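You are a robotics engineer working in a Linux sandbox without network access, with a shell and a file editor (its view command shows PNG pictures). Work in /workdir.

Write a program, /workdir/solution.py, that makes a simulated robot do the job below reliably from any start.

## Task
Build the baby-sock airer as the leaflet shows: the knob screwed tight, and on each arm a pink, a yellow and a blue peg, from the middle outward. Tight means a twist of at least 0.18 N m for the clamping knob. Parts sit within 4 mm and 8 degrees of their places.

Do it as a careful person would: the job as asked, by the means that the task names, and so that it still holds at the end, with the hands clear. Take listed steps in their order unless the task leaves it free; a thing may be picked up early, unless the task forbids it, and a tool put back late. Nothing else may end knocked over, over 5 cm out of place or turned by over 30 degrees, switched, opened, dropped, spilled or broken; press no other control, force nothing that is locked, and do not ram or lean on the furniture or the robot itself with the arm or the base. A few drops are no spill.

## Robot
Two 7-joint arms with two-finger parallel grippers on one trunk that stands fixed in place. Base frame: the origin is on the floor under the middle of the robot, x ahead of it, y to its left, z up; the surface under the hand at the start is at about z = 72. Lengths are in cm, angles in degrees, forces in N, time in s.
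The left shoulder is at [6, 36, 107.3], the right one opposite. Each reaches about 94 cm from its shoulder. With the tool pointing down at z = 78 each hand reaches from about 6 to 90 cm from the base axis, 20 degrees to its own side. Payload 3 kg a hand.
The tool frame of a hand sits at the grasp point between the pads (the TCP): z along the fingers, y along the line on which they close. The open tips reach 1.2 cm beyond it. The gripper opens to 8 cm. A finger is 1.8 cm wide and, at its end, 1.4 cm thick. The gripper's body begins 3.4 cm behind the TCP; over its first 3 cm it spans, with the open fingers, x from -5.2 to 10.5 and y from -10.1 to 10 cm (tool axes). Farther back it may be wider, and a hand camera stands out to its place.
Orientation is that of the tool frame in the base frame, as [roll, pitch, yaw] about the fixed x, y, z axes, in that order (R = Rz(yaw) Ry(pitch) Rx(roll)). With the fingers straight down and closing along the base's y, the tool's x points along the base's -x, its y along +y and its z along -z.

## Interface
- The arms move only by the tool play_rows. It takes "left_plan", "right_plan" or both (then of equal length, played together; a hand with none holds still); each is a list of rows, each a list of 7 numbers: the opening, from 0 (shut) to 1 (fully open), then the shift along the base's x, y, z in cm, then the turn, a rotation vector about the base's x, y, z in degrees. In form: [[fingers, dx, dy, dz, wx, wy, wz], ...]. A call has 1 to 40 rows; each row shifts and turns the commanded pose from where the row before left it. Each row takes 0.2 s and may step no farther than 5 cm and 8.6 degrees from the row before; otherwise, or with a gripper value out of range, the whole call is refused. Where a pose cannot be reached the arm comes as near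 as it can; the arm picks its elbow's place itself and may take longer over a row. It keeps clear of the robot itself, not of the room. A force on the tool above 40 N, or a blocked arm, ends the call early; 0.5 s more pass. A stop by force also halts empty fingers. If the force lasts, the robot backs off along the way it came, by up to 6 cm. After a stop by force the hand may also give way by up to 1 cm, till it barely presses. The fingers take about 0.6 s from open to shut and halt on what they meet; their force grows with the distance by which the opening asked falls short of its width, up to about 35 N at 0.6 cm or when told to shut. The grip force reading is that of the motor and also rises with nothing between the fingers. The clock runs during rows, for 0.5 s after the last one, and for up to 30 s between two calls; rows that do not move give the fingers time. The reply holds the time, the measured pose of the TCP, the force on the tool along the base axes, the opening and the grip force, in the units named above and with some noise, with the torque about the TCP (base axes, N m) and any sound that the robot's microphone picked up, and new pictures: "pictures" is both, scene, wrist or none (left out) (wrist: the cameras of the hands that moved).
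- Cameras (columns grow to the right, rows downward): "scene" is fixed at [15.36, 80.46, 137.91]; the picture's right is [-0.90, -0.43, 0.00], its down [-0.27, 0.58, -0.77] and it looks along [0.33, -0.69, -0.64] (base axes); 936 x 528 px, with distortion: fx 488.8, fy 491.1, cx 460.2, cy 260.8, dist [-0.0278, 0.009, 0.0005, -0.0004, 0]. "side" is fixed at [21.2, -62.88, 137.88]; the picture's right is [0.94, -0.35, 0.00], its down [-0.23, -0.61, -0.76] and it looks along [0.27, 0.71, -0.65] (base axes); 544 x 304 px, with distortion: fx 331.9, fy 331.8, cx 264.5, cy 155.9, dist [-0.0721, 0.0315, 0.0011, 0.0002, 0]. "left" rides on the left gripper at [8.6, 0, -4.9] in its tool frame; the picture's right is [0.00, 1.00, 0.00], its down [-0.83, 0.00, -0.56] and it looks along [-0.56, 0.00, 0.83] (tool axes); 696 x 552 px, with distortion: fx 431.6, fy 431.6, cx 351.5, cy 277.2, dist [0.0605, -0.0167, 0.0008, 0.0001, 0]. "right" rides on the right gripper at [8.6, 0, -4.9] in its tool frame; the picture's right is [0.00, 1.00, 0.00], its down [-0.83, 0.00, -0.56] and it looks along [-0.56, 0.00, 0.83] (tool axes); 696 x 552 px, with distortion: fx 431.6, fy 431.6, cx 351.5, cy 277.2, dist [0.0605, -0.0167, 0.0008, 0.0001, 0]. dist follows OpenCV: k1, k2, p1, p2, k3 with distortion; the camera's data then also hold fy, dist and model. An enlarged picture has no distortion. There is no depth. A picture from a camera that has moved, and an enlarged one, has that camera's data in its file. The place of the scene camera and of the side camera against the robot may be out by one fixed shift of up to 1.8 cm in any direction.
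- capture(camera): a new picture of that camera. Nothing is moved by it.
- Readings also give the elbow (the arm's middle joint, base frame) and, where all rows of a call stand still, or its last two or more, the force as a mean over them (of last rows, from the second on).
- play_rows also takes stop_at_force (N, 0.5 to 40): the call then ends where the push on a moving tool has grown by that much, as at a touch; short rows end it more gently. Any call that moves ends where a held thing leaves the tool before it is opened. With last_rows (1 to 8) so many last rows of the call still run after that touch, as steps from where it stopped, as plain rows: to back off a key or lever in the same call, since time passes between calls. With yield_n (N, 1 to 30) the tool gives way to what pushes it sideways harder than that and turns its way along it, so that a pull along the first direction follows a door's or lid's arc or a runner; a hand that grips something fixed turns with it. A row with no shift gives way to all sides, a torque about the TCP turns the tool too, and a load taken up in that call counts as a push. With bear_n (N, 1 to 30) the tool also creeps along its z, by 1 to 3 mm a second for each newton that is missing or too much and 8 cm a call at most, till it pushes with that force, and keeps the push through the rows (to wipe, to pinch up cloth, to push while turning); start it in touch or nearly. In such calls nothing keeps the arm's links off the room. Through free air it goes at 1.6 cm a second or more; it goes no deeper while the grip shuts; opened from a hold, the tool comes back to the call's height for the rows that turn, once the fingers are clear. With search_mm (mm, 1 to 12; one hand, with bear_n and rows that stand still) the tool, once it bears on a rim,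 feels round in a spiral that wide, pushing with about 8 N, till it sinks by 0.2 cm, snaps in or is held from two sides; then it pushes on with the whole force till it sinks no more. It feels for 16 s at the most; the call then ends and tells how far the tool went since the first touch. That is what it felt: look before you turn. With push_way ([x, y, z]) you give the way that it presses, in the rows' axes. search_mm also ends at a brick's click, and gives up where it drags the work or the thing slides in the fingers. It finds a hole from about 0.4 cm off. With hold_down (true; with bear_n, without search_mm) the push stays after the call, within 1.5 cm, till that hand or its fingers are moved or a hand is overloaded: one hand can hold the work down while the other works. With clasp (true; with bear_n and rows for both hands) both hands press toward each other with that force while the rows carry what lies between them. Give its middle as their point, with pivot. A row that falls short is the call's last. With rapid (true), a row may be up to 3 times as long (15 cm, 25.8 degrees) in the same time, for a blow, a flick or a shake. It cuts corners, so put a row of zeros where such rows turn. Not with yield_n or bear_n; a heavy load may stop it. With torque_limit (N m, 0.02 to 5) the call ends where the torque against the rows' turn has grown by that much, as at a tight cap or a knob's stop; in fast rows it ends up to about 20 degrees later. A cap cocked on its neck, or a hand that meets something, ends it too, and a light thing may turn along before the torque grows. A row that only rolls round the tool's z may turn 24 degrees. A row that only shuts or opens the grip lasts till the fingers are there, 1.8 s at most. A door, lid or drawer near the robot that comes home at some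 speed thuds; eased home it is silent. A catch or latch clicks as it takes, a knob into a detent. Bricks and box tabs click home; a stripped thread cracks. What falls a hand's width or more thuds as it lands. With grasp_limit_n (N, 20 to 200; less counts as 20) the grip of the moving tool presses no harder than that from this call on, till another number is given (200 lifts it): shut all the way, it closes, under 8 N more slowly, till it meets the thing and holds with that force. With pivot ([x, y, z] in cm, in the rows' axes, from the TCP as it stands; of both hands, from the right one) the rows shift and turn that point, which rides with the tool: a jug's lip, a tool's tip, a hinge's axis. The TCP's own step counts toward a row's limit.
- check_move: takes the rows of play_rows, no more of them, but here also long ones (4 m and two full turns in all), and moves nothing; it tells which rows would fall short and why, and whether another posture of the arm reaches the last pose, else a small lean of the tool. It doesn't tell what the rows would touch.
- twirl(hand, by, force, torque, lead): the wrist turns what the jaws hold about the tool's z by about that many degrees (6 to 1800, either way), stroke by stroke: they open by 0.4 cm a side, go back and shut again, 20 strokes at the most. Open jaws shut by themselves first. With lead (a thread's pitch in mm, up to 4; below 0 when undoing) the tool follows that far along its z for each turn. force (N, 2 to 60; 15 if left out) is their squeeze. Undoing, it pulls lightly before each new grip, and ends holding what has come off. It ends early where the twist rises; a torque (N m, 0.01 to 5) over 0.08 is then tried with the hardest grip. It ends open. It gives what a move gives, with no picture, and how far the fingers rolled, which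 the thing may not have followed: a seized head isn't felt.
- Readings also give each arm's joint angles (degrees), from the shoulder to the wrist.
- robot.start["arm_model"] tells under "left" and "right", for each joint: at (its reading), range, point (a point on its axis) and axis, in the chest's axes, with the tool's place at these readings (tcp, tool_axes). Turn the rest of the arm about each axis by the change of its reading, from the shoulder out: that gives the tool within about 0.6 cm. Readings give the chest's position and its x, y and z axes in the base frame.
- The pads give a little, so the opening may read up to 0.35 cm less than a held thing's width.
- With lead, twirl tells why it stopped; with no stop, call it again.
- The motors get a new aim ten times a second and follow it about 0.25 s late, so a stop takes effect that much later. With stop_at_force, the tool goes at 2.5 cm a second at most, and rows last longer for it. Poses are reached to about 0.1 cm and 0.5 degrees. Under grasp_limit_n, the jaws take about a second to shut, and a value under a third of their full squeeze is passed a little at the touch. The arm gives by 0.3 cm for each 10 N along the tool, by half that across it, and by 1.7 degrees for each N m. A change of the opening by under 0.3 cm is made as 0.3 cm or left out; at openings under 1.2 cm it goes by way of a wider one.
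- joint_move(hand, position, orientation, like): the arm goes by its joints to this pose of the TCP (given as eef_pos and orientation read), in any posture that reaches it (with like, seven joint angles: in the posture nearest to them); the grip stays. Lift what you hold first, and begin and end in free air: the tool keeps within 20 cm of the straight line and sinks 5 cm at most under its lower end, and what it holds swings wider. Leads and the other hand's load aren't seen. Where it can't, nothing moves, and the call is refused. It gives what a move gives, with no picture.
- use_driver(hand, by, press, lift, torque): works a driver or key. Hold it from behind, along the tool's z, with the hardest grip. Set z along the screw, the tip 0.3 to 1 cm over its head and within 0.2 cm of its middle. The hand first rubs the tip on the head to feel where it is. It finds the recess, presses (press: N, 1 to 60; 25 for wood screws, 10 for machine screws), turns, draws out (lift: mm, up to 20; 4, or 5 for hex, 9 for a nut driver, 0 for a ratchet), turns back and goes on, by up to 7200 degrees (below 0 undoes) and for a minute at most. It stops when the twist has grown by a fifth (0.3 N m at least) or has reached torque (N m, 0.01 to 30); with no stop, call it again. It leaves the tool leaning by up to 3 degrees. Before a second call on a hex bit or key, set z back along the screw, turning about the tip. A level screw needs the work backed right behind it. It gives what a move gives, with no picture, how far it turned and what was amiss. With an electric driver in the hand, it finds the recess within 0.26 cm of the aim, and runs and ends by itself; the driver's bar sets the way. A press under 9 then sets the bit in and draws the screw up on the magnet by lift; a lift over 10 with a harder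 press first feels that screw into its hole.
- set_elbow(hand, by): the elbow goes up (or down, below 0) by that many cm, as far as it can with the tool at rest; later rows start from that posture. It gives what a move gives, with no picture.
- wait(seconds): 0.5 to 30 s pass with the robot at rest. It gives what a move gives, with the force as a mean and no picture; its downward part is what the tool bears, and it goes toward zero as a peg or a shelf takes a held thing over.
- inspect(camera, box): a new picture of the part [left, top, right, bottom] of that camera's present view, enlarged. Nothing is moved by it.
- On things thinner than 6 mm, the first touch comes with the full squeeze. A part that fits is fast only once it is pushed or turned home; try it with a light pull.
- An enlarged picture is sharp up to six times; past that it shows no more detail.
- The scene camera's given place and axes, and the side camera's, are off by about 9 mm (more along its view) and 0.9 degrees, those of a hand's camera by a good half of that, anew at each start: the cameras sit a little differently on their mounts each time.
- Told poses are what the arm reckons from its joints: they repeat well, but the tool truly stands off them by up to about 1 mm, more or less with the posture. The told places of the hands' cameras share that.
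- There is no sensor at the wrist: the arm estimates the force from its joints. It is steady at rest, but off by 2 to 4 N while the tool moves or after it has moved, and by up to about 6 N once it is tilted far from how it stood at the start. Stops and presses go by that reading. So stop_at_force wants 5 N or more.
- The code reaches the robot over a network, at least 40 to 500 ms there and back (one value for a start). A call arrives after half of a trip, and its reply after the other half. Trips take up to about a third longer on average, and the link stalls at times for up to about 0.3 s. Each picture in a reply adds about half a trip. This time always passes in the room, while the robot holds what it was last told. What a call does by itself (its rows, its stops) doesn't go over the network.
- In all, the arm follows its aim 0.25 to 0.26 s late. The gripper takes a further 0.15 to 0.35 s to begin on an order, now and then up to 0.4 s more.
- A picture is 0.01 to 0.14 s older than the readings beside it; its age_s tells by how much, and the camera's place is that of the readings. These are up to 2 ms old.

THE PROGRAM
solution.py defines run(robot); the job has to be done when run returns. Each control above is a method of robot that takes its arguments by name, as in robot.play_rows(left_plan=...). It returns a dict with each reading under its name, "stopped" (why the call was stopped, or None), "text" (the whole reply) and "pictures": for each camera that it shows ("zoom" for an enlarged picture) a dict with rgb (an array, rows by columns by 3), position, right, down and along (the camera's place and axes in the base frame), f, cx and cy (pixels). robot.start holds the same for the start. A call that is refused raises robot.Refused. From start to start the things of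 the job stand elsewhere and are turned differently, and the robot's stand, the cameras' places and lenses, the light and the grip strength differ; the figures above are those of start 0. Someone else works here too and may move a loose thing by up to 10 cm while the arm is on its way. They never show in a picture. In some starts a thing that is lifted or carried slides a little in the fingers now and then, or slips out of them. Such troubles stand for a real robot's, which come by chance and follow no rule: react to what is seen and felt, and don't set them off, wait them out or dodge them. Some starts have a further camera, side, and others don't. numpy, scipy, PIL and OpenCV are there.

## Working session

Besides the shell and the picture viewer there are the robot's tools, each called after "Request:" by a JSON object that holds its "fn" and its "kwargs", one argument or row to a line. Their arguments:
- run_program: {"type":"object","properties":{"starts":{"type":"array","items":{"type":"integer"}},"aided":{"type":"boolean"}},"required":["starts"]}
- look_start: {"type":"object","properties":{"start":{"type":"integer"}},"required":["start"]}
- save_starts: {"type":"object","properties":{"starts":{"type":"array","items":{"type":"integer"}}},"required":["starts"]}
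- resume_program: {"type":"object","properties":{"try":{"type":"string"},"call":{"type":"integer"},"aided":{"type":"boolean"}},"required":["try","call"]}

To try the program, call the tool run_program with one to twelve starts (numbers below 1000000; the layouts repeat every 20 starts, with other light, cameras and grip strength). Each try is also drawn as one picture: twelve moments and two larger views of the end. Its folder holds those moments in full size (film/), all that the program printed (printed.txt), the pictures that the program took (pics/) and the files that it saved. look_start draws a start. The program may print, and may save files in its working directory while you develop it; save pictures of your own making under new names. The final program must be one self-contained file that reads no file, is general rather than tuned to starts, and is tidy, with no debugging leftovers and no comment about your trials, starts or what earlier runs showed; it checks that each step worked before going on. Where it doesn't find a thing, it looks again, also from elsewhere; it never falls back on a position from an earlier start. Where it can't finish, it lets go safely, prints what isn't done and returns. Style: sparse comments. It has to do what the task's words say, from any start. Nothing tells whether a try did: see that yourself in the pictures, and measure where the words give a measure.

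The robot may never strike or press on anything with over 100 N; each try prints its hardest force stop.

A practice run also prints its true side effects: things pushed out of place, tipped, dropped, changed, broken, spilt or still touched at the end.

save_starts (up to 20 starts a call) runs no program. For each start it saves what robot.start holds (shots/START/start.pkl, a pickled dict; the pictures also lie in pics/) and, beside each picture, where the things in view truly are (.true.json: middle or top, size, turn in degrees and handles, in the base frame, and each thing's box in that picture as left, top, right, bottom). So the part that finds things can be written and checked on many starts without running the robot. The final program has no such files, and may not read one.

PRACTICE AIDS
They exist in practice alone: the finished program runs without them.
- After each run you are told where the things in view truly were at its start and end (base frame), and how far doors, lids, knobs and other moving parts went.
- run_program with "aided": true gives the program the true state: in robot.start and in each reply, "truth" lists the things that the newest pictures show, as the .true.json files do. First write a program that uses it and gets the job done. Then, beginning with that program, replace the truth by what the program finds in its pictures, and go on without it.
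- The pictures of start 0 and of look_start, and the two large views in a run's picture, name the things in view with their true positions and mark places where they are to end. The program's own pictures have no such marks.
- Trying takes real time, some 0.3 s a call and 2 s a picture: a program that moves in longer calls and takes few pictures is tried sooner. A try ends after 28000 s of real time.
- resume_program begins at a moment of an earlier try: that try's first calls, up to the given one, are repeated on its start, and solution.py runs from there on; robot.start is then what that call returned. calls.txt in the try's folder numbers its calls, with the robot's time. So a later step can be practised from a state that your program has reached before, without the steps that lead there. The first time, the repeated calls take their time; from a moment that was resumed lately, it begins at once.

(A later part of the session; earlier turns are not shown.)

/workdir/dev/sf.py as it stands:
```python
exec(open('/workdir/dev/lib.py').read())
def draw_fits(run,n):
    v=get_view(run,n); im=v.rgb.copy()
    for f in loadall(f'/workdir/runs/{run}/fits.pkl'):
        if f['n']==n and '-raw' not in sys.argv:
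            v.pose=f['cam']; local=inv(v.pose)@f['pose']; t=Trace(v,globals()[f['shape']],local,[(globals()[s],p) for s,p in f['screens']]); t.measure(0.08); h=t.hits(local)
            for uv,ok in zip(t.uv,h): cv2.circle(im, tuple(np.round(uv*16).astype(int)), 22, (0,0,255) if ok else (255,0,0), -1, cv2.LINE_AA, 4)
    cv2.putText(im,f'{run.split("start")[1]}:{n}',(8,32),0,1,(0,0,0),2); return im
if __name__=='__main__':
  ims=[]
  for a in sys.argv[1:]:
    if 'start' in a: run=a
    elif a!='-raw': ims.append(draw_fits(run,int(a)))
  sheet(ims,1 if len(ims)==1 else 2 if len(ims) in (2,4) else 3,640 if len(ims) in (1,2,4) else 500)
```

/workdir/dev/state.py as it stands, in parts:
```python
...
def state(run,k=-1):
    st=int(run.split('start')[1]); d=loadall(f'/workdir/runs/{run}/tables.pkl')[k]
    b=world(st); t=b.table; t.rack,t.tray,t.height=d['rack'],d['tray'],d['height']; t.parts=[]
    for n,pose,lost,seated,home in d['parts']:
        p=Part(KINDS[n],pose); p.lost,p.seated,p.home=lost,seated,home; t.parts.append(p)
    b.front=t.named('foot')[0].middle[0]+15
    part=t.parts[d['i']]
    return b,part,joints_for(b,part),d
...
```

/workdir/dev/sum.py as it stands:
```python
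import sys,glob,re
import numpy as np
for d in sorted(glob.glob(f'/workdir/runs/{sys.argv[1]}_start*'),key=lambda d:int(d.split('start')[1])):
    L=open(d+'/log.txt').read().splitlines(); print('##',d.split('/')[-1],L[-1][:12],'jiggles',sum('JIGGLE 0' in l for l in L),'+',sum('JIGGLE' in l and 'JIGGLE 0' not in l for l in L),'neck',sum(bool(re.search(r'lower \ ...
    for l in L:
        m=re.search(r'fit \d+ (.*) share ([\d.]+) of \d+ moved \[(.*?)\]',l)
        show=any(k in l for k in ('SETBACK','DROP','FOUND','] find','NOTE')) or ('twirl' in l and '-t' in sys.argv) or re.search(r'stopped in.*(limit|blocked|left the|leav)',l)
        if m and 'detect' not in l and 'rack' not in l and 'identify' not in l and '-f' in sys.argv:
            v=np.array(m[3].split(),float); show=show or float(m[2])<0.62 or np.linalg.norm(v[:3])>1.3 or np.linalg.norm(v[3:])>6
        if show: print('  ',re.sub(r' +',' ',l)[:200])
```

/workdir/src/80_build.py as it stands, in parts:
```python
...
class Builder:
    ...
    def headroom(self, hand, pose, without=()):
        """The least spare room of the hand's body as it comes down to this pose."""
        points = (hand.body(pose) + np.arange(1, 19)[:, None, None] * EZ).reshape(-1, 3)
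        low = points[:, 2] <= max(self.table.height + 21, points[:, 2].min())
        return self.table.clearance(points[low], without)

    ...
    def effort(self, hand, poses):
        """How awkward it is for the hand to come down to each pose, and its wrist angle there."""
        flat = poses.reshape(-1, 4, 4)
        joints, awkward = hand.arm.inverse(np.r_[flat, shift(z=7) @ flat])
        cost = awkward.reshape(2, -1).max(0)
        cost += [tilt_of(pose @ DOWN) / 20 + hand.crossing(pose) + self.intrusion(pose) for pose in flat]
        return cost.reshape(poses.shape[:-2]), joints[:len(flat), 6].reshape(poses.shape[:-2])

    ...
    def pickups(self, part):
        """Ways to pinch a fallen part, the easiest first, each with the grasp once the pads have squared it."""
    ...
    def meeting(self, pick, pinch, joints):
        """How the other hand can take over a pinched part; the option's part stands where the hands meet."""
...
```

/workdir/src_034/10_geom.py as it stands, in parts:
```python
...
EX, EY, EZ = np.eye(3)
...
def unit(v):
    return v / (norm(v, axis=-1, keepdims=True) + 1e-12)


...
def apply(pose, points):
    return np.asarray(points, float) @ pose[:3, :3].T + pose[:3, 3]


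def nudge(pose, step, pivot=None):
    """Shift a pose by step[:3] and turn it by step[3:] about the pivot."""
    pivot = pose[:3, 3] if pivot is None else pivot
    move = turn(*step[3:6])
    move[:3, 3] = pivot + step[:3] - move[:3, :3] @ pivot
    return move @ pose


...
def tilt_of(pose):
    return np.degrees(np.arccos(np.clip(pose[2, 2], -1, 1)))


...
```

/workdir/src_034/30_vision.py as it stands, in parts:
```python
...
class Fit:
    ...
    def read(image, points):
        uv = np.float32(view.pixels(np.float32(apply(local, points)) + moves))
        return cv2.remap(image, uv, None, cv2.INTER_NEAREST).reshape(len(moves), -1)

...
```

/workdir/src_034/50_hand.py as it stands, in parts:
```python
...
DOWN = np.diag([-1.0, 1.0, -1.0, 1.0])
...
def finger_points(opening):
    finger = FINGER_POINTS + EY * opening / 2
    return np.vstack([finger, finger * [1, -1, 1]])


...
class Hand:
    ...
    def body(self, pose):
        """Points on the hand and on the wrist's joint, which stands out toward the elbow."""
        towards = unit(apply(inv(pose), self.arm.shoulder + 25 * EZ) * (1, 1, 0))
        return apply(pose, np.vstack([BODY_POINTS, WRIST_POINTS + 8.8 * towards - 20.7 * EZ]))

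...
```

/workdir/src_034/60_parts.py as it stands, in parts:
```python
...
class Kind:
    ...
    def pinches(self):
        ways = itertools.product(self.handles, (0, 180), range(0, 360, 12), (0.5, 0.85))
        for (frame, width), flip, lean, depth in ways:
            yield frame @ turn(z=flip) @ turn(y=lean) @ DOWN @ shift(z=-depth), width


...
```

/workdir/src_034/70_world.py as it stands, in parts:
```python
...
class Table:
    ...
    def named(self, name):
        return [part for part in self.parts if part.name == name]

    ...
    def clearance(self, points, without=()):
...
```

```bash
cd /workdir && grep -n "" runs/034_start35/log.txt | sed -n '/NOTE inject knob/,$p' | cut -c1-330 | grep -v "cand\|suspect\|identify" | tail -60
```

```text
330:[159 347] NOTE inject knob 0.1 [59.54 29.01 92.23]
331:[160 348]     . play_ l 1 [59.38 29.13 92.94] F [-0.1 -0.2 -0.3] w 4.11 q [  2  10   5 129  -1  42 -20]  {'heard': 'thud'}
332:[161 350]     . wait l 0 [59.38 29.13 92.94] F [-0.1 -0.1 -0.4] w 4.11 q [  2  10   5 129  -1  42 -20]  
333:[162 351]     . play_ l 1 [59.38 29.13 92.94] F [-0.1 -0.3 -0.3] w 0.0 q [  2  10   5 129  -1  42 -20]  
334:[162 351] DROP knob [59.55 29.04 92.22]
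335:[162 351] SETBACK the knob left the fingers
336:[162 351] find knob [59.55 29.04 92.22]
337:[163 353]     . play_ l 4 [ 60.    28.67 104.97] F [ 0.1  0.4 -1.5] w 7.96 q [  5  12   6 104  -8  84 -17]  
343:[165 357]     . play_ l 5 [55.83 35.91 91.23] F [-0.7  0.8 -0.9] w 7.96 q [ -2   6   2 137   0  37 -30]  
344:[167 360]     . play_ l 12 [61.02 37.33 91.22] F [ 0.2  0.9 -1. ] w 7.96 q [ -11   13    9  127   -4   40 -119]  
351:[168 360] FOUND knob [59.44 33.81 73.49] tilt 179 yaw 179
352:[168 360] NOTE pinch left [ 0.03 -0.1  -0.64] [-0.05  0.2   0.98] 11
353:[169 365]     . play_ l 4 [59.2  33.77 79.12] F [-1.2  0.2 -0.7] w 5.18 q [  6  27  -3 130 -26  23 -79]  
354:[170 365]   fit 170 knob share 0.94 of 118 moved [ 0.02  0.01  0.03  0.15  0.06 -0.  ] at [59.46 33.82 73.53]
355:[171 368]     . play_ l 9 [59.18 33.81 75.2 ] F [ 0.   0.3 -0.5] w 5.18 q [  7  33  -5 128 -28  19 -76]  
356:[171 368]   grasp miss [ 0.26 -0.07  0.06 -0.17 -0.11  0.11]
357:[172 369]     . play_ l 1 [59.22 33.79 75.28] F [ 0.9 -1.  -0.9] w 4.11 q [  7  33  -4 128 -28  19 -76]  
358:[173 370]     . play_ l 3 [59.16 33.81 77.49] F [-0.4 -0.3 -1.8] w 4.11 q [  6  29  -3 129 -27  21 -78]  
359:[174 370]   fit 174 knob share 0.90 of 109 moved [ 0.   -0.02  0.04 -0.35 -0.65  0.01] at [59.18 33.88 75.8 ]
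360:[174 370] NOTE meet 1.8 [ 0.32 -0.    1.8 ] [-0.57  0.   -0.82]
361:[175 375]     . play_ l 17 [ 43.51   2.43 106.25] F [-0.1 -2.6  1.5] w 4.11 q [  7 -12  20 146  96  61 -72]  
362:[176 380]     . play_ r 18 [ 43.72  -3.68 107.21] F [-1.1 -0.1  3.8] w 4.37 q [ 29 -13  -4 147  92  58  30]  
363:[177 382]     . play_ r 9 [ 43.74   0.03 105.83] F [-2.3 -0.5  3. ] w 4.37 q [ 32  -9  -1 144  98  55  28]  
364:[177 382] NOTE taker miss [ 0.04  0.01  0.1   0.09  0.13 -0.24]
365:[178 384]     . play_ r 1 [ 43.87  -0.07 105.81] F [-0.4 -1.   2.4] w 2.85 q [ 31  -9  -1 144  97  55  28]  
366:[179 385]     . play_ l 1 [ 43.54   2.45 106.24] F [-0.6 -2.8  2.3] w 5.48 q [  7 -12  20 146  96  62 -71]  
367:[180 388]     . play_ l 10 [ 43.56  15.66 110.9 ] F [ 1.6 -3.4  0. ] w 5.48 q [ -2 -23   6 151  78  77 -66]  
368:[181 390]     . play_ l 10 [ 39.85  50.1  107.95] F [ 0.4 -1.3 -0.2] w 5.48 q [-35 -33  11 149   7  65 -29]  
369:[182 392]     . play_ l 3 [ 39.77  60.5  107.87] F [ 0.  -0.9 -1.9] w 5.48 q [-41 -23   5 141   2  62 -38]  
370:[183 397]     . play_ r 22 [51.77 12.49 95.26] F [0.7 2.5 2.2] w 2.85 q [ 28  22  21 119  40  12 -66]  
371:[184 397]   fit 184 knob share 0.96 of 120 moved [ 0.02 -0.01  0.08  0.14 -1.73  0.01] at [51.86 12.72 94.37]
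372:[184 397]   fit 184 mast share 0.77 of 53 moved [ 0.04 -0.26 -0.03  0.24 -0.33 -2.4 ] at [51.95 12.33 82.  ]
373:[185 398]     . play_ r 2 [51.8  11.98 92.98] F [-0.6  2.1  4.3] w 2.85 q [ 26  24  23 120  43   9 -67]  
374:[185 398]   line up [0.12 0.04 2.1 ]
375:[186 399]     . play_ r 1 [51.83 12.24 92.69] F [-1.6  1.8  3.5] w 2.85 q [ 27  25  22 119  42   9 -66]  
376:[186 399]   line up [-0.13 -0.03  1.81]
377:[187 400]     . play_ r 1 [51.79 12.07 92.71] F [-1.6  2.6  3.1] w 2.85 q [ 27  24  22 120  42   9 -67]  
378:[187 400]   line up [ 0.05 -0.01  1.83]
379:[188 403]     . play_ r 9 [51.87 12.14 91.64] F [-0.3  1.8  5.4] w 2.85 q [ 25  26  24 119  44   8 -69] stopped in row 9 (right hand): the force on the tool changed by as much as  
380:[188 403]   lower [-0.06  0.02  0.76] [-0.3  1.8  5.4]
381:[189 404]     . play_ r 1 [51.81 12.12 91.66] F [-0.1  2.1  4.5] w 3.85 q [ 25  26  24 119  44   8 -69]  
382:[190 406]     . play_ r 6 [51.86 12.31 91.45] F [-0.2  2.   1. ] w 3.85 q [ 52  30  -6 100   4  50 -26]  
383:[191 469]     . twirl r 0 [51.95 12.51 91.16] F [0.4 0.6 0.9] w 4.44 q [ 60  32 -15  99  11  51 118]  {'fingers rolled': 1050.0, 'strokes': 7}
384:[192 534]     . twirl r 0 [51.99 12.44 90.92] F [ 2.  -0.2  0.9] w 4.22 q [103  77 -85  94  77  84 120]  {'fingers rolled': 546.0, 'strokes': 7}
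385:[193 565]     . twirl r 0 [51.98 12.44 90.92] F [2.  0.  0.8] w 2.92 q [103  77 -85  94  77  84 120] the arm has no room for the strokes {'fingers rolled': 2.0, 'strokes': 5}
386:[194 594]     . twirl r 0 [51.98 12.45 90.93] F [1.9 0.1 1.1] w 2.92 q [103  77 -85  94  77  84 120] the arm has no room for the strokes {'fingers rolled': 2.0, 'strokes': 5}
387:[195 626]     . twirl r 0 [51.98 12.45 90.93] F [2.  0.3 1. ] w 2.92 q [103  77 -85  94  77  84 120] the arm has no room for the strokes {'fingers rolled': 2.0, 'strokes': 5}
388:[196 655]     . twirl r 0 [51.98 12.45 90.93] F [2.  0.2 1.1] w 2.92 q [103  77 -85  94  77  84 120] the arm has no room for the strokes {'fingers rolled': 2.0, 'strokes': 5}
389:[197 686]     . twirl r 0 [51.98 12.45 90.93] F [2.1 0.  1.3] w 2.92 q [103  77 -85  94  77  84 120] the arm has no room for the strokes {'fingers rolled': 2.0, 'strokes': 5}
390:[198 714]     . twirl r 0 [51.98 12.45 90.93] F [ 2.1 -0.2  1.3] w 2.92 q [103  77 -85  94  77  84 120] the arm has no room for the strokes {'fingers rolled': 2.0, 'strokes': 5}
391:[199 714]   fit 199 knob share 0.71 of 147 moved [ 0.02 -0.08  0.08 -0.35  0.12 -0.  ] at [51.93 12.26 90.07]
392:[199 714]   seated [ 0.08  0.04  0.07 -0.01 -0.37 -0.  ] 0.71
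393:[200 716]     . play_ r 4 [51.95 12.46 95.27] F [0.9 0.8 0.1] w 2.92 q [ 101   92 -102   92   91  102  119]  {'right hand out of reach, approached as far as the arm can': 'row 3 (row 3: joint 7 at its end (1 is at the shoulder); short by 1.2 cm and 0.0 degrees)'}
394:[201 717]     . play_ r 3 [51.8  12.57 98.68] F [ 2.2 -0.9  3.9] w 2.92 q [ 101   88 -103   90   87  103  119]  {'right hand out of reach, approached as far as the arm can': 'row 2 (row 2: joint 7 at its end (1 is at the shoulder); short by 3.7 cm and 0.0 degrees)'}
395:[201 717] NOTE Not finished: the knob is screwed down but does not tighten
396:[202 720]     . play_ r 14 [ 40.03 -50.01 108.  ] F [0.6 3.7 0.1] w 2.92 q [  96   55 -129  146   40   79  -58]  
397:[203 722]     . play_ l 3 [ 39.81  50.02 107.83] F [-1.4  0.4 -2. ] w 5.48 q [-34 -33  11 149   7  64 -28]  
```

```bash
cd /workdir && cat dev/state.py dev/ho.py dev/resume.py dev/ed.py; cat src/40_kin.py
```

```text
exec(open('/workdir/dev/dry.py').read().split("if __name__")[0])
exec('def plan_view'+open('/workdir/dev/dry.py').read().split("def plan_view")[1])
def state(run,k=-1):
    st=int(run.split('start')[1]); d=loadall(f'/workdir/runs/{run}/tables.pkl')[k]
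    b=world(st); t=b.table; t.rack,t.tray,t.height=d['rack'],d['tray'],d['height']; t.parts=[]
    for n,pose,lost,seated,home in d['parts']:
        p=Part(KINDS[n],pose); p.lost,p.seated,p.home=lost,seated,home; t.parts.append(p)
    b.front=t.named('foot')[0].middle[0]+15
    part=t.parts[d['i']]
    return b,part,joints_for(b,part),d
def joints_for(b,part):
    t=b.table; foot,mast,hub=[t.named(n)[0] for n in ('foot','mast','hub')]; clamp = COLLAR_TOP + HUB_TOP + ARM_TOP
    if part.shape is PEG: js=[Joint(arm, turned(shift(SLOTS[part.kind.colour], 0, ARM_TOP), 2), [PEG_TIP, PEG_NECK], (0, 0, -PEG_TIP)) for arm in t.named('arm')]
    if part.shape is ARM: js=[Joint(hub, [seat @ shift(x=MORTISE)], [2.0], (0, 0, -2), sight=1.5) for seat in turned(shift(z=HUB_TOP), 4)]
    if part.shape is KNOB: js=[Joint(mast, turned(shift(z=clamp), 6), [STUD_TOP - clamp, THREAD], sight=3)]
    if part.shape is HUB: js=[Joint(mast, turned(shift(z=COLLAR_TOP), 4), [STUD_TOP - COLLAR_TOP, SPIGOT_TOP - COLLAR_TOP], sight=3)]
    if part.shape is MAST: js=[Joint(foot, turned(shift(z=SOCKET_FLOOR), 4), [SOCKET_TOP - SOCKET_FLOOR])]
    return [j for j in js if not any(j.has(p) for p in t.named(part.name) if p.seated)]
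exec(open('/workdir/dev/state.py').read())
for run in sys.argv[1:]:
    b,part,js,d=state(run); T0=time.time(); n=0; o=None
    for pick,pinch in itertools.islice(b.pickups(part),40):
        n+=1; o=b.meeting(pick,pinch,js)
        if o: break
    print('##',run,part.name,'tried',n,'time',round(time.time()-T0))
    if o:
        g,t=pick.hand,o.hand; H=o.part.pose
        print('  pick',g.name,round(pick.cost,1),pinch[:3,3],pinch[:3,2],'tilt',round(tilt_of(part.pose@pick.grasp@DOWN)),'| take',round(o.cost,1),o.grasp[:3,3],o.grasp[:3,2],'tilts',round(tilt_of(H@pinch@DOWN)),round(tilt_of(H@o.grasp@DOWN)))
        print('  q',g.arm.inverse(H@pinch)[0][0].round(),t.arm.inverse(H@o.grasp)[0][0].round())
import sys,pickle,base64,os
exec(open('/workdir/dev/lib.py').read())
run=sys.argv[1]; d=loadall(f'/workdir/runs/{run}/tables.pkl')[-1]
d['cams']={v['hand']:(v['mount'],v['wood']) for v in run_views(run).values()}
jf='def joints_for'+open('/workdir/dev/state.py').read().split('def joints_for')[1]
open('/tmp/x.py','w').write(f'''
import base64
D=pickle.loads(base64.b64decode({base64.b64encode(pickle.dumps(d))!r}))
{jf}
def run(robot):
    robot.start["pictures"] = {{n: robot.capture(camera=n)["pictures"][n] for n in ("left","right")}}
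    b=Builder(robot); t=b.table; t.rack,t.tray,t.height=D['rack'],D['tray'],D['height']
    for h in b.hands: h.mount,h.wood=D['cams'][h.name]
    for n,pose,lost,seated,home in D['parts']:
        p=Part(KINDS[n],pose); p.lost,p.seated,p.home,p.origin=lost,seated,home,home; t.parts.append(p)
    for p in t.parts:
        c=dict(dish='foot',mast='foot',hub='mast',arm='hub',knob='mast').get(p.name)
        if c and p.seated: p.attach(t.named(c)[0])
    b.front=t.named('foot')[0].middle[0]+15; part=t.parts[D['i']]
    try: b.mount(part.name,joints_for(b,part))
    except Impasse as e: print(e)
    b.withdraw()
''')
os.system('/workdir/dev/make.sh /tmp/x.py'); print('call',d['n'])
os.system(f"tail -4 /workdir/runs/{run}/calls.txt | cut -c1-100; tail -4 /workdir/runs/{run}/log.txt | cut -c1-100")

def sub(f,a,b):
    f='/workdir/src/'+f; s=open(f).read(); assert s.count(a)==1,(f,a,s.count(a)); open(f,'w').write(s.replace(a,b))
def between(f,a,b,new):
    f='/workdir/src/'+f; s=open(f).read(); i=s.index(a); j=s.index(b,i) if b else len(s); open(f,'w').write(s[:i]+new+s[j:])

# -------------------------------------------------------------- kinematics

class Kinematics:
    """The arm's joints, for many postures at once; angles in degrees."""

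    def __init__(self, model, chest):
        self.rest = np.array(model["at"], float)
        self.low, self.high = np.array(model["range"], float).T
        self.points = apply(chest, model["point"])
        self.axes = unit(np.array(model["axis"]) @ chest[:3, :3].T)
        tool = shift(*model["tcp"])
        tool[:3, :3] = Rotation.from_matrix(np.transpose(model["tool_axes"])).as_matrix()
        self.tool = chest @ tool
        self.shoulder = self.points[0]

    def forward(self, joints):
        pose = np.tile(np.eye(4), (len(joints), 1, 1))
        points, axes = [], []
        for point, axis, angle in zip(self.points, self.axes, np.radians(joints - self.rest).T):
            points.append(pose[:, :3, :3] @ point + pose[:, :3, 3])
            axes.append(pose[:, :3, :3] @ axis)
            link = np.tile(np.eye(4), (len(joints), 1, 1))
            link[:, :3, :3] = Rotation.from_rotvec(angle[:, None] * axis).as_matrix()
            link[:, :3, 3] = point - link[:, :3, :3] @ point
            pose = pose @ link
        return pose @ self.tool, np.stack(points, 1), np.stack(axes, 1)

    def seed(self, goals):
        """Elbow-up postures that face the goals."""
        def bearing(v):
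            return np.degrees(np.arctan2(v[..., 1], v[..., 0]))

        swing = bearing(goals[:, :3, 3] - self.shoulder) - bearing(self.tool[:3, 3] - self.shoulder)
        spin = goals[:, :3, :3] @ self.tool[:3, :3].T
        yaw = np.degrees(np.arctan2(spin[:, 1, 0] - spin[:, 0, 1], spin[:, 0, 0] + spin[:, 1, 1]))
        joints = np.tile(self.rest, (len(goals), 1))
        joints[:, 0] += swing * np.sign(self.axes[0, 2])
        middle = (self.low[6] + self.high[6]) / 2
        joints[:, 6] = middle + wrap(joints[:, 6] + (yaw - swing) * np.sign(self.axes[6, 2]) - middle)
        return joints

    def inverse(self, goals):
        """Elbow-up postures for the goals, and how awkward each is (inf: no way)."""
        goals = np.reshape(goals, (-1, 4, 4))
        joints = self.seed(goals)
        for i in range(28):
            pose, points, axes = self.forward(joints)
            spin = Rotation.from_matrix(goals[:, :3, :3] @ pose[:, :3, :3].transpose(0, 2, 1))
            miss = np.c_[goals[:, :3, 3] - pose[:, :3, 3], 30 * spin.as_rotvec()]
            rates = np.concatenate([np.cross(axes, pose[:, None, :3, 3] - points), 30 * axes], 2)
            wish = np.zeros_like(joints)
            wish[:, 2] = -np.radians(joints[:, 2]) * (0.6 if i < 20 else 0)
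            rest = miss - np.einsum("nj,njk->nk", wish, rates)
            gram = rates.transpose(0, 2, 1) @ rates + 0.5 * np.eye(6)
            step = wish + (rates @ np.linalg.solve(gram, rest[..., None]))[..., 0]
            joints = joints + np.degrees(step) / np.maximum(1, np.abs(step).max(1, keepdims=True) / 0.3)
            joints[:, 3] = np.clip(joints[:, 3], 32, 200)
        room = np.minimum(joints - self.low, self.high - joints) - (5, 5, 5, -8, 10, 8, 12)
        cost = np.maximum(0, 1 - room / 20).sum(1)
        cost += np.maximum(0, joints[:, 3] - 169) * 0.8 + np.maximum(0, 70 - joints[:, 3]) * 0.12
        cost[(room.min(1) < 0) | (joints[:, 3] < 44) | (norm(miss, axis=1) > 0.1)] = np.inf
        return joints, cost

    def reaches(self, goals):
        return np.isfinite(self.inverse(goals)[1]).all()
```

```bash
cd /workdir && for s in 21 25 26 32 36 37 38; do grep -E "FOUND|identify" runs/034_start$s/log.txt | tail -2 | cut -c1-150; done; python3 dev/sum.py 034 2>/dev/null | sed -n '/start38/,$p'
```

```text
[168 391]   fit 168 identify arm share 0.93 of 1193 moved [0. 0. 0. 0. 0. 0.] at [40.83 -2.13 71.5 ]
[168 391] FOUND arm [40.83 -2.13 71.5 ] tilt 2 yaw -66
[47 141]   fit 47 identify mast share 0.86 of 1159 moved [0. 0. 0. 0. 0. 0.] at [39.47 16.75 73.48]
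[47 141] FOUND mast [39.47 16.75 73.48] tilt 88 yaw 168
[329 790]   fit 329 identify blue peg share 0.89 of 785 moved [0. 0. 0. 0. 0. 0.] at [ 48.91 -18.85  79.45]
[329 790] FOUND blue peg [ 48.91 -18.85  79.45] tilt 84 yaw -97
[193 429]   fit 193 identify knob share 0.90 of 477 moved [0. 0. 0. 0. 0. 0.] at [61.21 22.05 73.5 ]
[193 429] FOUND knob [61.21 22.05 73.5 ] tilt 108 yaw 157
[98 222]   fit 98 identify arm share 0.90 of 1277 moved [0. 0. 0. 0. 0. 0.] at [53.35 -1.24 73.45]
[98 222] FOUND arm [53.35 -1.24 73.45] tilt 178 yaw 53
[65 181]   fit 65 identify arm share 0.97 of 1109 moved [0. 0. 0. 0. 0. 0.] at [49.16 -6.66 72.99]
[65 181] FOUND arm [49.16 -6.66 72.99] tilt 9 yaw -42
[334 928]   fit 334 identify blue peg share 0.83 of 778 moved [0. 0. 0. 0. 0. 0.] at [52.34  2.95 73.61]
[334 928] FOUND blue peg [52.34  2.95 73.61] tilt 92 yaw 90
## 034_start38 [336 939]    jiggles 8 + 3 neck 9
   [119 256] NOTE inject knob 0.15 [59.93 39.55 92.39]
   [122 261] DROP knob [59.93 39.55 92.35]
   [122 261] SETBACK the knob left the fingers
   [122 261] find knob [59.93 39.55 92.35]
   [128 272] FOUND knob [58.12 45.16 73.51] tilt 179 yaw -120
   [128 272] NOTE pinch left [ 0.03 -0.1 -0.64] [-0.05 0.2 0.98] 11
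   [134 284] NOTE meet 3.4 [0.32 0. 1.8 ] [-0.57 0. -0.82]
   [137 297] NOTE taker miss [ 0.04 -0.02 0.11 0.09 0.29 -0.15]
   [157 504] NOTE airer 0.83 [-0.09 -0.06 -0.12 -0.1 0.09 -4.89]
   [324 904] NOTE inject blue peg 0.2 [50.63 7.94 95.97]
   [327 909] DROP blue peg [50.63 7.96 95.95]
   [327 909] SETBACK the blue peg left the fingers
   [327 909] find blue peg [50.63 7.96 95.95]
   [334 928] FOUND blue peg [52.34 2.95 73.61] tilt 92 yaw 90
   [334 928] NOTE Not finished: no hand can take the blue peg to its place
## 034_start42 [365 1043]   jiggles 7 + 2 neck 8
   [28 77] NOTE inject mast 0.4 [38.97 11.98 85.61]
   [31 81] DROP mast [38.97 11.98 85.59]
   [31 81] SETBACK the mast left the fingers
   [31 81] find mast [38.97 11.98 85.59]
   [37 105] FOUND mast [38.95 11.93 80.36] tilt 0 yaw 20
   [101 232] NOTE inject arm 0.2 [ 47.28 -20.88 94.68]
   [104 236] DROP arm [ 47.28 -20.87 94.72]
   [104 236] SETBACK the arm left the fingers
   [104 236] find arm [ 47.28 -20.87 94.72]
   [110 275] FOUND arm [ 48.76 -21.54 74.04] tilt 24 yaw 59
   [150 367] NOTE inject knob 0.25 [50.05 17.08 92.47]
   [153 372] DROP knob [50.07 17.1 92.47]
   [153 372] SETBACK the knob left the fingers
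   [153 372] find knob [50.07 17.1 92.47]
   [159 384] FOUND knob [50.13 17.04 72.99] tilt 2 yaw 31
   [169 407] NOTE caught knob
   [190 609] NOTE airer 0.85 [-0. 0.2 -0.19 0.27 0.04 -2.56]
   [363 1037] NOTE doubtful []
```

```bash
cd /workdir && cat > dev/why.py <<'EOF'
exec(open('/workdir/dev/state.py').read())
for run in sys.argv[1:]:
    b,part,js,d=state(run); T0=time.time()
    ways=list(b.pickups(part)); print('##',run,part.name,part.middle,round(tilt_of(part.pose)),'foot',b.table.named('foot')[0].middle,'pickups',len(ways),'joints',len(js),round(time.time()-T0))
    for pick,pinch in ways[:12]:
        print('   ',pick.hand.name,round(pick.cost,1),pinch[:3,3],pinch[:3,2],pinch[:3,0], bool(b.meeting(pick,pinch,js)))
EOF
python3 dev/why.py 034_start25 034_start26 034_start32 034_start36 034_start37 034_start38 2>&1 | cut -c1-200
```

```text
## 034_start25 mast [39.47  16.751 73.475] 88 foot [49.166  8.229 74.267] pickups 0 joints 1 1
## 034_start26 blue peg [ 48.91  -18.852  79.453] 84 foot [52.059 -0.447 74.226] pickups 1 joints 1 0
    right 5.0 [-0.845  0.    -4.011] [ 0.995 -0.    -0.105] [ 0.105 -0.     0.995] False
## 034_start32 knob [61.205 22.052 73.503] 108 foot [52.08  13.251 74.392] pickups 0 joints 1 1
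## 034_start36 arm [53.352 -1.237 73.452] 178 foot [48.909 14.606 74.4  ] pickups 0 joints 1 1
## 034_start37 arm [49.164 -6.665 72.991] 9 foot [48.739  6.735 74.304] pickups 4 joints 1 1
    left 5.4 [11.2   0.    1.34] [ 0.  0. -1.] [-1.  0.  0.] False
    left 5.4 [11.2   0.    1.34] [ 0.  0. -1.] [ 1. -0.  0.] False
    right 5.4 [11.2   0.    1.34] [ 0.  0. -1.] [-1.  0.  0.] False
    right 5.4 [11.2   0.    1.34] [ 0.  0. -1.] [ 1. -0.  0.] False
## 034_start38 blue peg [52.344  2.949 73.609] 92 foot [55.306 25.691 74.287] pickups 0 joints 1 0
```

```bash
cd /workdir && python3 dev/sf.py 034_start25 47 034_start26 329 034_start32 193 034_start36 98 034_start37 65 034_start21 168 -raw
```

```text
(no output)
```

View /tmp/m.png

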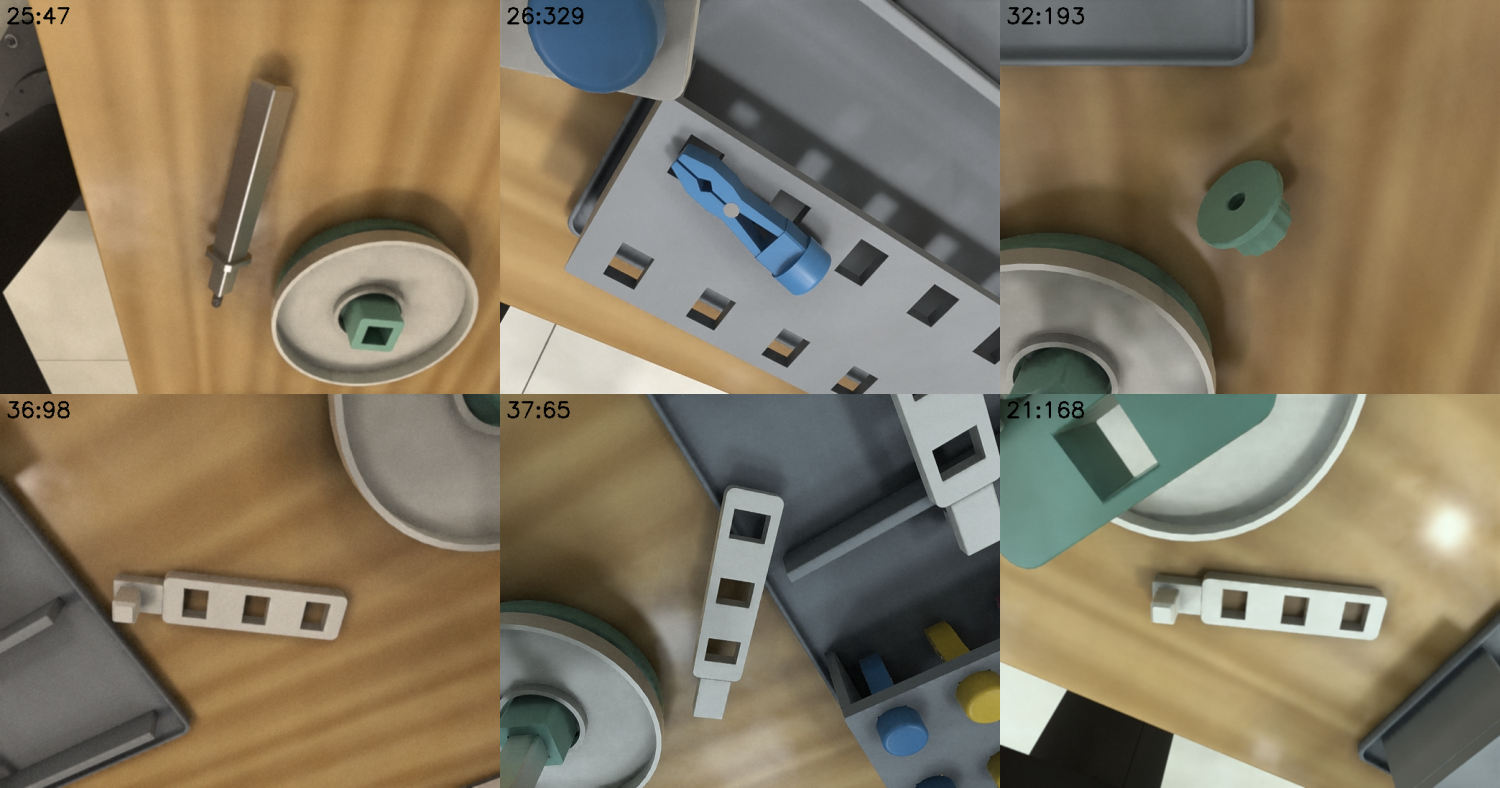

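```bash
cd /workdir && cat > /tmp/w.py <<'EOF'
exec(open('/workdir/dev/state.py').read())
for run in sys.argv[1:]:
    b,part,js,d=state(run); print(run,part.pose, b.table.height)
    rows=[]
    for pinch,width in part.kind.pinches():
        pose = part.pose @ pinch
        slope = np.degrees(np.arcsin(np.clip(pose[2, 1], -1, 1)))
        skew = slope - np.clip(slope, -15, 15)
        pose = nudge(pose, np.r_[0, 0, 0, skew * unit(np.cross(EZ, pose[:3, 1]))], apply(pose, 0.5 * EZ))
        if abs(slope)<55 and tilt_of(pose@DOWN)<50:
            for h in b.hands:
                e=b.effort(h,pose[None])[0][0]
                f=b.table.clearance(apply(pose,finger_points(width+1+abs(skew)/20)),[part]); hd=b.headroom(h,pose,[part]); bd=b.table.clearance(h.body(pose))
                rows.append((min(f,hd-.5,bd-.4),h.name,round(e,1),round(slope),round(tilt_of(pose@DOWN)),pinch[:3,3],round(f,2),round(hd,2),round(bd,2)))
    rows.sort(key=lambda r:-r[0])
    for r in rows[:6]: print('  ',r[1:])
EOF
python3 /tmp/w.py 034_start25 034_start26 034_start32 034_start36 034_start37 034_start38
```

```text
034_start25 [[-0.689  0.682 -0.244 41.508]
 [ 0.149 -0.196 -0.969 24.843]
 [-0.709 -0.704  0.034 73.192]
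 [ 0.     0.     0.     1.   ]] 71.99000236640344
   ('left', np.float64(1.5), 45, 15, array([-0.   , -0.845,  8.089]), np.float64(0.06), np.float64(3.75), np.float64(2.42))
   ('right', np.float64(1.4), 45, 15, array([-0.   , -0.845,  8.089]), np.float64(0.06), np.float64(3.75), np.float64(2.42))
   ('left', np.float64(inf), -45, 15, array([-0.   , -0.845,  8.089]), np.float64(0.06), np.float64(3.75), np.float64(2.42))
   ('right', np.float64(1.4), -45, 15, array([-0.   , -0.845,  8.089]), np.float64(0.06), np.float64(3.75), np.float64(2.42))
   ('left', np.float64(inf), 45, 17, array([-0.   , -0.845,  7.911]), np.float64(-0.02), np.float64(3.52), np.float64(2.2))
   ('right', np.float64(1.5), 45, 17, array([-0.   , -0.845,  7.911]), np.float64(-0.02), np.float64(3.52), np.float64(2.2))
034_start26 [[ -0.013   0.969  -0.249  48.351]
 [ -0.112  -0.249  -0.962 -21.017]
 [ -0.994   0.015   0.111  79.703]
 [  0.      0.      0.      1.   ]] 71.92603123215386
   ('left', np.float64(inf), -1, 1, array([-0.845,  0.   , -4.011]), np.float64(0.22), np.float64(1.07), np.float64(1.06))
   ('right', np.float64(0.0), -1, 1, array([-0.845,  0.   , -4.011]), np.float64(0.22), np.float64(1.07), np.float64(1.06))
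   ('left', np.float64(inf), -1, 12, array([-0.808,  0.   , -3.837]), np.float64(0.06), np.float64(2.26), np.float64(2.36))
   ('right', np.float64(0.6), -1, 12, array([-0.808,  0.   , -3.837]), np.float64(0.06), np.float64(2.26), np.float64(2.36))
   ('left', np.float64(1.9), 1, 24, array([-0.736,  0.   , -3.675]), np.float64(-0.1), np.float64(0.81), np.float64(0.87))
   ('right', np.float64(1.2), 1, 24, array([-0.736,  0.   , -3.675]), np.float64(-0.1), np.float64(0.81), np.float64(0.87))
034_start32 [[-0.316  0.763  0.564 60.591]
 [ 0.136  0.624 -0.769 22.89 ]
 [-0.939 -0.166 -0.301 73.831]
 [ 0.     0.     0.     1.   ]] 71.98688126679698
   ('left', np.float64(1.4), -24, 27, array([-0.61 ,  0.163, -0.719]), np.float64(0.12), np.float64(0.62), np.float64(1.09))
   ('right', np.float64(inf), -24, 27, array([-0.61 ,  0.163, -0.719]), np.float64(0.12), np.float64(0.62), np.float64(1.09))
   ('left', np.float64(1.4), -24, 27, array([-0.359,  0.096, -0.485]), np.float64(-0.18), np.float64(0.54), np.float64(0.8))
   ('right', np.float64(inf), -24, 27, array([-0.359,  0.096, -0.485]), np.float64(-0.18), np.float64(0.54), np.float64(0.8))
   ('left', np.float64(1.3), -10, 26, array([-0.632,  0.   , -0.719]), np.float64(0.54), np.float64(0.06), np.float64(0.5))
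   ('right', np.float64(inf), -10, 26, array([-0.632,  0.   , -0.719]), np.float64(0.54), np.float64(0.06), np.float64(0.8))
034_start36 [[ 0.603  0.797  0.026 49.989]
 [ 0.798 -0.603 -0.017 -5.714]
 [ 0.002  0.031 -1.    72.931]
 [ 0.     0.     0.     1.   ]] 72.00493263170856
   ('left', np.float64(inf), -2, 12, array([ 2.523,  0.   , -0.341]), np.float64(-0.19), np.float64(1.02), np.float64(0.54))
   ('right', np.float64(0.6), -2, 12, array([ 2.523,  0.   , -0.341]), np.float64(-0.19), np.float64(1.02), np.float64(0.54))
   ('left', np.float64(0.5), -2, 2, array([ 2.7 ,  0.  , -0.01]), np.float64(-0.36), np.float64(0.11), np.float64(0.69))
   ('right', np.float64(0.1), -2, 2, array([ 2.7 ,  0.  , -0.01]), np.float64(-0.36), np.float64(0.11), np.float64(0.69))
   ('left', np.float64(0.5), -2, 2, array([ 2.7 ,  0.  , -0.36]), np.float64(-0.01), np.float64(0.1), np.float64(0.94))
   ('right', np.float64(0.1), -2, 2, array([ 2.7 ,  0.  , -0.36]), np.float64(-0.01), np.float64(0.1), np.float64(0.94))
034_start37 [[ 0.739  0.674 -0.    45.027]
 [-0.666  0.73  -0.154 -3.015]
 [-0.104  0.114  0.988 74.078]
 [ 0.     0.     0.     1.   ]] 71.96177489023668
   ('left', np.float64(0.4), 7, 9, array([11.2 ,  0.  ,  1.34]), np.float64(0.13), np.float64(1.26), np.float64(1.22))
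   ('right', np.float64(0.4), 7, 9, array([11.2 ,  0.  ,  1.34]), np.float64(0.13), np.float64(1.26), np.float64(1.22))
   ('left', np.float64(0.4), -7, 9, array([11.2 ,  0.  ,  1.34]), np.float64(0.13), np.float64(1.26), np.float64(1.22))
   ('right', np.float64(0.4), -7, 9, array([11.2 ,  0.  ,  1.34]), np.float64(0.13), np.float64(1.26), np.float64(1.22))
   ('left', np.float64(1.0), 7, 19, array([11.377,  0.   ,  1.321]), np.float64(0.05), np.float64(1.94), np.float64(0.94))
   ('right', np.float64(1.0), 7, 19, array([11.377,  0.   ,  1.321]), np.float64(0.05), np.float64(1.94), np.float64(0.94))
034_start38 [[-0.001  0.369 -0.929 50.252]
 [ 0.092 -0.925 -0.367  2.123]
 [-0.996 -0.086 -0.034 73.533]
 [ 0.     0.     0.     1.   ]] 71.9868884216823
   ('left', np.float64(2.0), 5, 40, array([-0.632,  0.   , -4.669]), np.float64(-0.22), np.float64(0.39), np.float64(1.15))
   ('right', np.float64(3.5), 5, 40, array([-0.632,  0.   , -4.669]), np.float64(-0.22), np.float64(0.39), np.float64(1.15))
   ('left', np.float64(1.4), 5, 28, array([-0.433,  0.   , -4.35 ]), np.float64(-0.24), np.float64(2.57), np.float64(2.23))
   ('right', np.float64(1.4), 5, 28, array([-0.433,  0.   , -4.35 ]), np.float64(-0.24), np.float64(2.57), np.float64(2.23))
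   ('left', np.float64(1.4), -5, 28, array([-0.433,  0.   , -4.35 ]), np.float64(-0.24), np.float64(1.23), np.float64(0.23))
   ('right', np.float64(1.4), -5, 28, array([-0.433,  0.   , -4.35 ]), np.float64(-0.24), np.float64(1.23), np.float64(0.23))
```

```bash
cd /workdir && sed -n '/\[11[5-9] /,$p' runs/034_start21/log.txt | grep -v "cand\|suspect\|identify" | cut -c1-230 | head -90
```

```text
[115 226]     . play_ r 15 [ 55.25 -23.69  80.06] F [-0.9  0.9  0.7] w 4.14 q [   8   23    5  135   -7   22 -158]  
[116 226]   fit 116 arm share 0.96 of 332 moved [ 0.05 -0.1   0.02  0.11  0.01 -0.  ] at [ 55.57 -23.66  74.42]
[117 228]     . play_ r 10 [ 55.37 -23.81  76.13] F [-0.1  0.4  1.7] w 4.14 q [   8   29    4  133   -8   18 -157]  
[117 228]   grasp miss [-0.06  0.17 -0.15  0.22  0.23 -0.07]
[118 230]     . play_ r 1 [ 55.37 -23.82  76.14] F [0.  0.  1.7] w 2.73 q [   9   29    4  133   -8   17 -157]  
[119 231]     . play_ r 3 [ 55.28 -23.8   78.38] F [-1.  -2.1 -1.8] w 2.73 q [   8   26    5  134   -8   20 -157]  
[120 236]     . play_ r 19 [52.41  1.09 93.11] F [0.9 0.3 3. ] w 2.73 q [ 33  19   6 114   0  51 -24]  
[121 236]   fit 121 arm share 0.92 of 257 moved [-0.   -0.01  0.    0.08  0.01  0.04] at [52.21  0.89 91.4 ]
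[121 236]   fit 121 hub share 0.98 of 98 moved [-0.33  0.21 -0.11 -0.73 -1.63  0.64] at [49.79  7.39 86.77]
[122 238]     . play_ r 6 [43.04  2.64 96.1 ] F [-1.2  0.6  4.3] w 2.73 q [ 36   8  10 126   1  50 -18]  
[123 238]   fit 123 arm share 0.90 of 258 moved [-0.    0.   -0.   -0.03 -0.01  0.02] at [42.84  2.44 94.39]
[123 238]   fit 121 hub share 0.93 of 202 moved [ 0.03 -0.06  0.05 -0.39 -0.76 -0.49] at [49.82  7.33 86.82]
[123 238]   fit 123 hub share 0.93 of 202 moved [ 0.03 -0.06  0.05 -0.39 -0.76 -0.49] at [49.82  7.33 86.82]
[124 240]     . play_ r 5 [46.52  0.93 91.93] F [-0.8  1.   1.5] w 2.73 q [ 35  13   8 125  -4  44 -18]  
[124 240]   line up [-0.    0.02  2.5 ]
[125 242]     . play_ r 6 [46.56  0.81 90.67] F [-0.7  1.3  1.5] w 2.73 q [ 35  15   8 126  -4  43 -17]  
[125 242]   lower [0.03 0.11 1.24] [-0.7  1.3  1.5]
[126 242]   fit 126 arm share 0.88 of 258 moved [ 0.   -0.   -0.    0.02 -0.02  0.01] at [46.44  0.57 88.96]
[126 242]   tenon [0.03 0.11 1.24]
[127 244]     . play_ r 5 [46.37  0.85 89.4 ] F [-0.6  0.8  3.3] w 2.73 q [ 35  16   8 126  -4  40 -18]  
[127 244]   lower [ 0.01 -0.12 -0.01] [-0.6  0.8  3.3]
[128 245]     . play_ r 1 [46.4   0.87 89.26] F [-0.9  1.1  1. ] w 3.73 q [ 35  16   8 126  -4  41 -18]  
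[129 246]     . play_ r 4 [46.34  0.88 93.28] F [-0.6  0.7 -1.5] w 3.73 q [ 34  12   8 125  -3  46 -18]  
[130 246]   fit 130 arm share 0.26 of 332 moved [-0.12  0.03  0.02  0.36  0.88  0.44] at [46.22  0.64 87.75]
[130 246]   seated [ 0.03 -0.16  0.02 -0.93 -0.08  0.48] 0.26
[130 246] SETBACK the arm is not in its place
[130 246] find arm [46.34  0.61 87.72]
[131 250]     . play_ r 12 [ 39.97 -50.14 108.04] F [-0.9  2.4 -0.4] w 3.73 q [ -1 -35 -20 149 -12  65 -12]  
[132 251]     . play_ l 1 [ 39.96  63.8  107.98] F [ 0.7  0.1 -1.6] w 7.95 q [ 20 -33 -53 136 -28  68 -16]  
[133 252]     . play_ l 1 [ 39.96  63.8  107.98] F [ 0.6  0.1 -1.6] w 7.95 q [ 20 -33 -53 136 -28  68 -16]  
[134 254]     . joint l 0 [ 40.01  63.75 108.01] F [-0.3  0.5 -1.4] w 7.95 q [-38 -19  -2 138  -1  61 -39]  
[135 258]     . play_ l 15 [ 46.74  -0.1  104.99] F [-0.3  0.2  1.4] w 7.95 q [  2  17  46 103 -16  86  -7]  
[137 289]     . play_ l 1 [ 46.72  -0.07 105.98] F [-0.5 -0.2 -2.8] w 7.95 q [  2  16  46 102 -15  87  -7]  
[138 290]     . play_ l 1 [ 46.71  -0.09 105.98] F [-0.6 -0.4 -2.8] w 7.95 q [  2  16  46 102 -16  87  -7]  
[139 292]     . joint l 0 [ 46.7   -0.12 105.97] F [ 0.7  0.7 -0.8] w 7.95 q [ 42  12   2 102  -6  85 -15]  
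[140 293]     . play_ l 4 [42.96  5.12 93.66] F [ 1.1  0.1 -1. ] w 7.95 q [ 39   1   1 140   0  39 -20]  
[142 297]     . play_ l 12 [41.59 -0.13 93.67] F [ 0.1  0.9 -1. ] w 7.95 q [ 42   4   3 135   0  41  76]  
[143 297] FOUND arm [45.07  1.89 76.9 ] tilt 165 yaw -100
[143 297] NOTE pinch right [ 8.93  0.   -0.34] [-0.21  0.    0.98] 8
[144 305]     . play_ l 13 [ 39.96  55.14 107.96] F [ 0.7 -0.6 -1.6] w 7.95 q [ 17 -38 -42 144 -26  68  -8]  
[145 308]     . play_ r 13 [44.53 -1.5  81.45] F [-0.2 -0.9  1.8] w 3.73 q [ 39  23   2 129   8  33 -45]  
[146 308]   fit 146 arm share 0.89 of 348 moved [ 0.1  -0.09  0.01  0.09  0.13  0.1 ] at [45.18  1.8  76.9 ]
[147 311]     . play_ r 10 [44.73 -1.66 77.5 ] F [-0.1  0.1  0.2] w 3.73 q [ 38  29   2 128   8  29 -46]  
[147 311]   grasp miss [-0.11  0.23 -0.02  0.01  0.19  0.02]
[148 312]     . play_ r 1 [44.73 -1.67 77.5 ] F [-0.1  0.1  0.3] w 2.76 q [ 38  29   2 128   8  29 -46]  
[149 314]     . play_ r 3 [44.64 -1.7  79.81] F [-0.4  1.2 -2.6] w 2.76 q [ 38  25   2 129   8  31 -45]  
[150 314]   fit 150 arm share 0.97 of 234 moved [-0.    0.2  -0.01  0.14  0.53  0.67] at [45.2   1.73 79.22]
[150 314] NOTE meet 1.6 [5.64 0.   0.96] [-0.57 -0.   -0.82]
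[151 320]     . play_ r 27 [ 44.04  -0.78 109.68] F [ 0.5  1.7 -0.7] w 2.76 q [ 36 -14  -5 143  88  51  58]  
[152 325]     . play_ l 20 [ 44.09   3.42 107.55] F [0.4 2.  0.8] w 4.05 q [109 -63 -81 153  -8   9 -66]  
[153 327]     . play_ l 9 [ 44.05  -0.27 105.97] F [ 0.9  2.2 -0.9] w 4.05 q [118 -61 -85 151  -7   3 -66]  
[153 327] NOTE taker miss [ 0.04  0.06  0.05  0.07  0.09 -0.05]
[154 329]     . play_ l 1 [ 43.96  -0.3  105.93] F [-1.7  0.5 -0.2] w 0.95 q [118 -61 -85 151  -7   3 -66]  
[155 330]     . play_ l 1 [ 44.06  -0.24 105.95] F [-0.1  2.1 -1.9] w 4.05 q [118 -62 -85 151  -7   3 -66]  
[156 332]     . play_ l 10 [ 44.03  12.56 111.61] F [-0.1  2.4 -0.4] w 4.05 q [ 89 -70 -72 156  -8  26 -66]  
[157 336]     . play_ l 14 [ 39.95  49.89 107.92] F [ 0.6  1.2 -1.6] w 4.05 q [ 12 -38 -31 149 -20  67  -5]  
[157 336] SETBACK the arm could not be passed from hand to hand
[158 342]     . play_ r 27 [44.71 -1.84 85.6 ] F [-0.4  0.6  0.8] w 2.76 q [ 39  17   1 130   7  38 -43]  
[159 346]     . play_ r 17 [44.68 -1.85 79.13] F [-0.5  0.5  1.5] w 2.76 q [ 38  26   2 130   8  30 -44] stopped in row 16 (right hand): the force on the tool changed by as much as 
[160 347]     . play_ r 1 [44.69 -1.84 79.13] F [-0.3  0.4  1.7] w 3.76 q [ 38  26   2 130   8  30 -44]  
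[161 349]     . play_ r 4 [44.67 -1.83 85.14] F [-0.9  1.9 -0.5] w 3.76 q [ 38  18   2 130   7  37 -43]  
[161 349] find arm [45.29  1.57 78.54]
[162 352]     . play_ r 12 [ 39.98 -51.2  107.92] F [0.4 3.  0.6] w 3.76 q [ -2 -34 -21 148 -12  65 -14]  
[163 355]     . play_ l 13 [ 48.02  -3.28 104.45] F [ 0.5 -0.3 -1.2] w 7.95 q [ 46  24  -1  87  -7  97 -14]  
[165 387]     . play_ l 5 [39.11  1.19 91.75] F [-0.1  0.6  0.4] w 7.95 q [ 45   3   2 141   0  36 -13]  
[167 391]     . play_ l 12 [44.21 -0.22 91.65] F [-0.5  0.6 -1.6] w 7.95 q [  36   10    7  131   -2   39 -106]  
[168 391] FOUND arm [40.83 -2.13 71.5 ] tilt 2 yaw -66
[168 391] NOTE Not finished: no hand can take the arm to its place
[169 401]     . play_ r 1 [ 39.98 -50.01 107.91] F [-0.4 -0.4 -0.1] w 3.76 q [ -1 -34 -19 149 -12  65 -13]  
[170 406]     . play_ l 19 [ 39.84  49.98 107.75] F [-0.2  0.8 -1.8] w 7.95 q [-10 -34 -12 150  -7  64 -17]  
```

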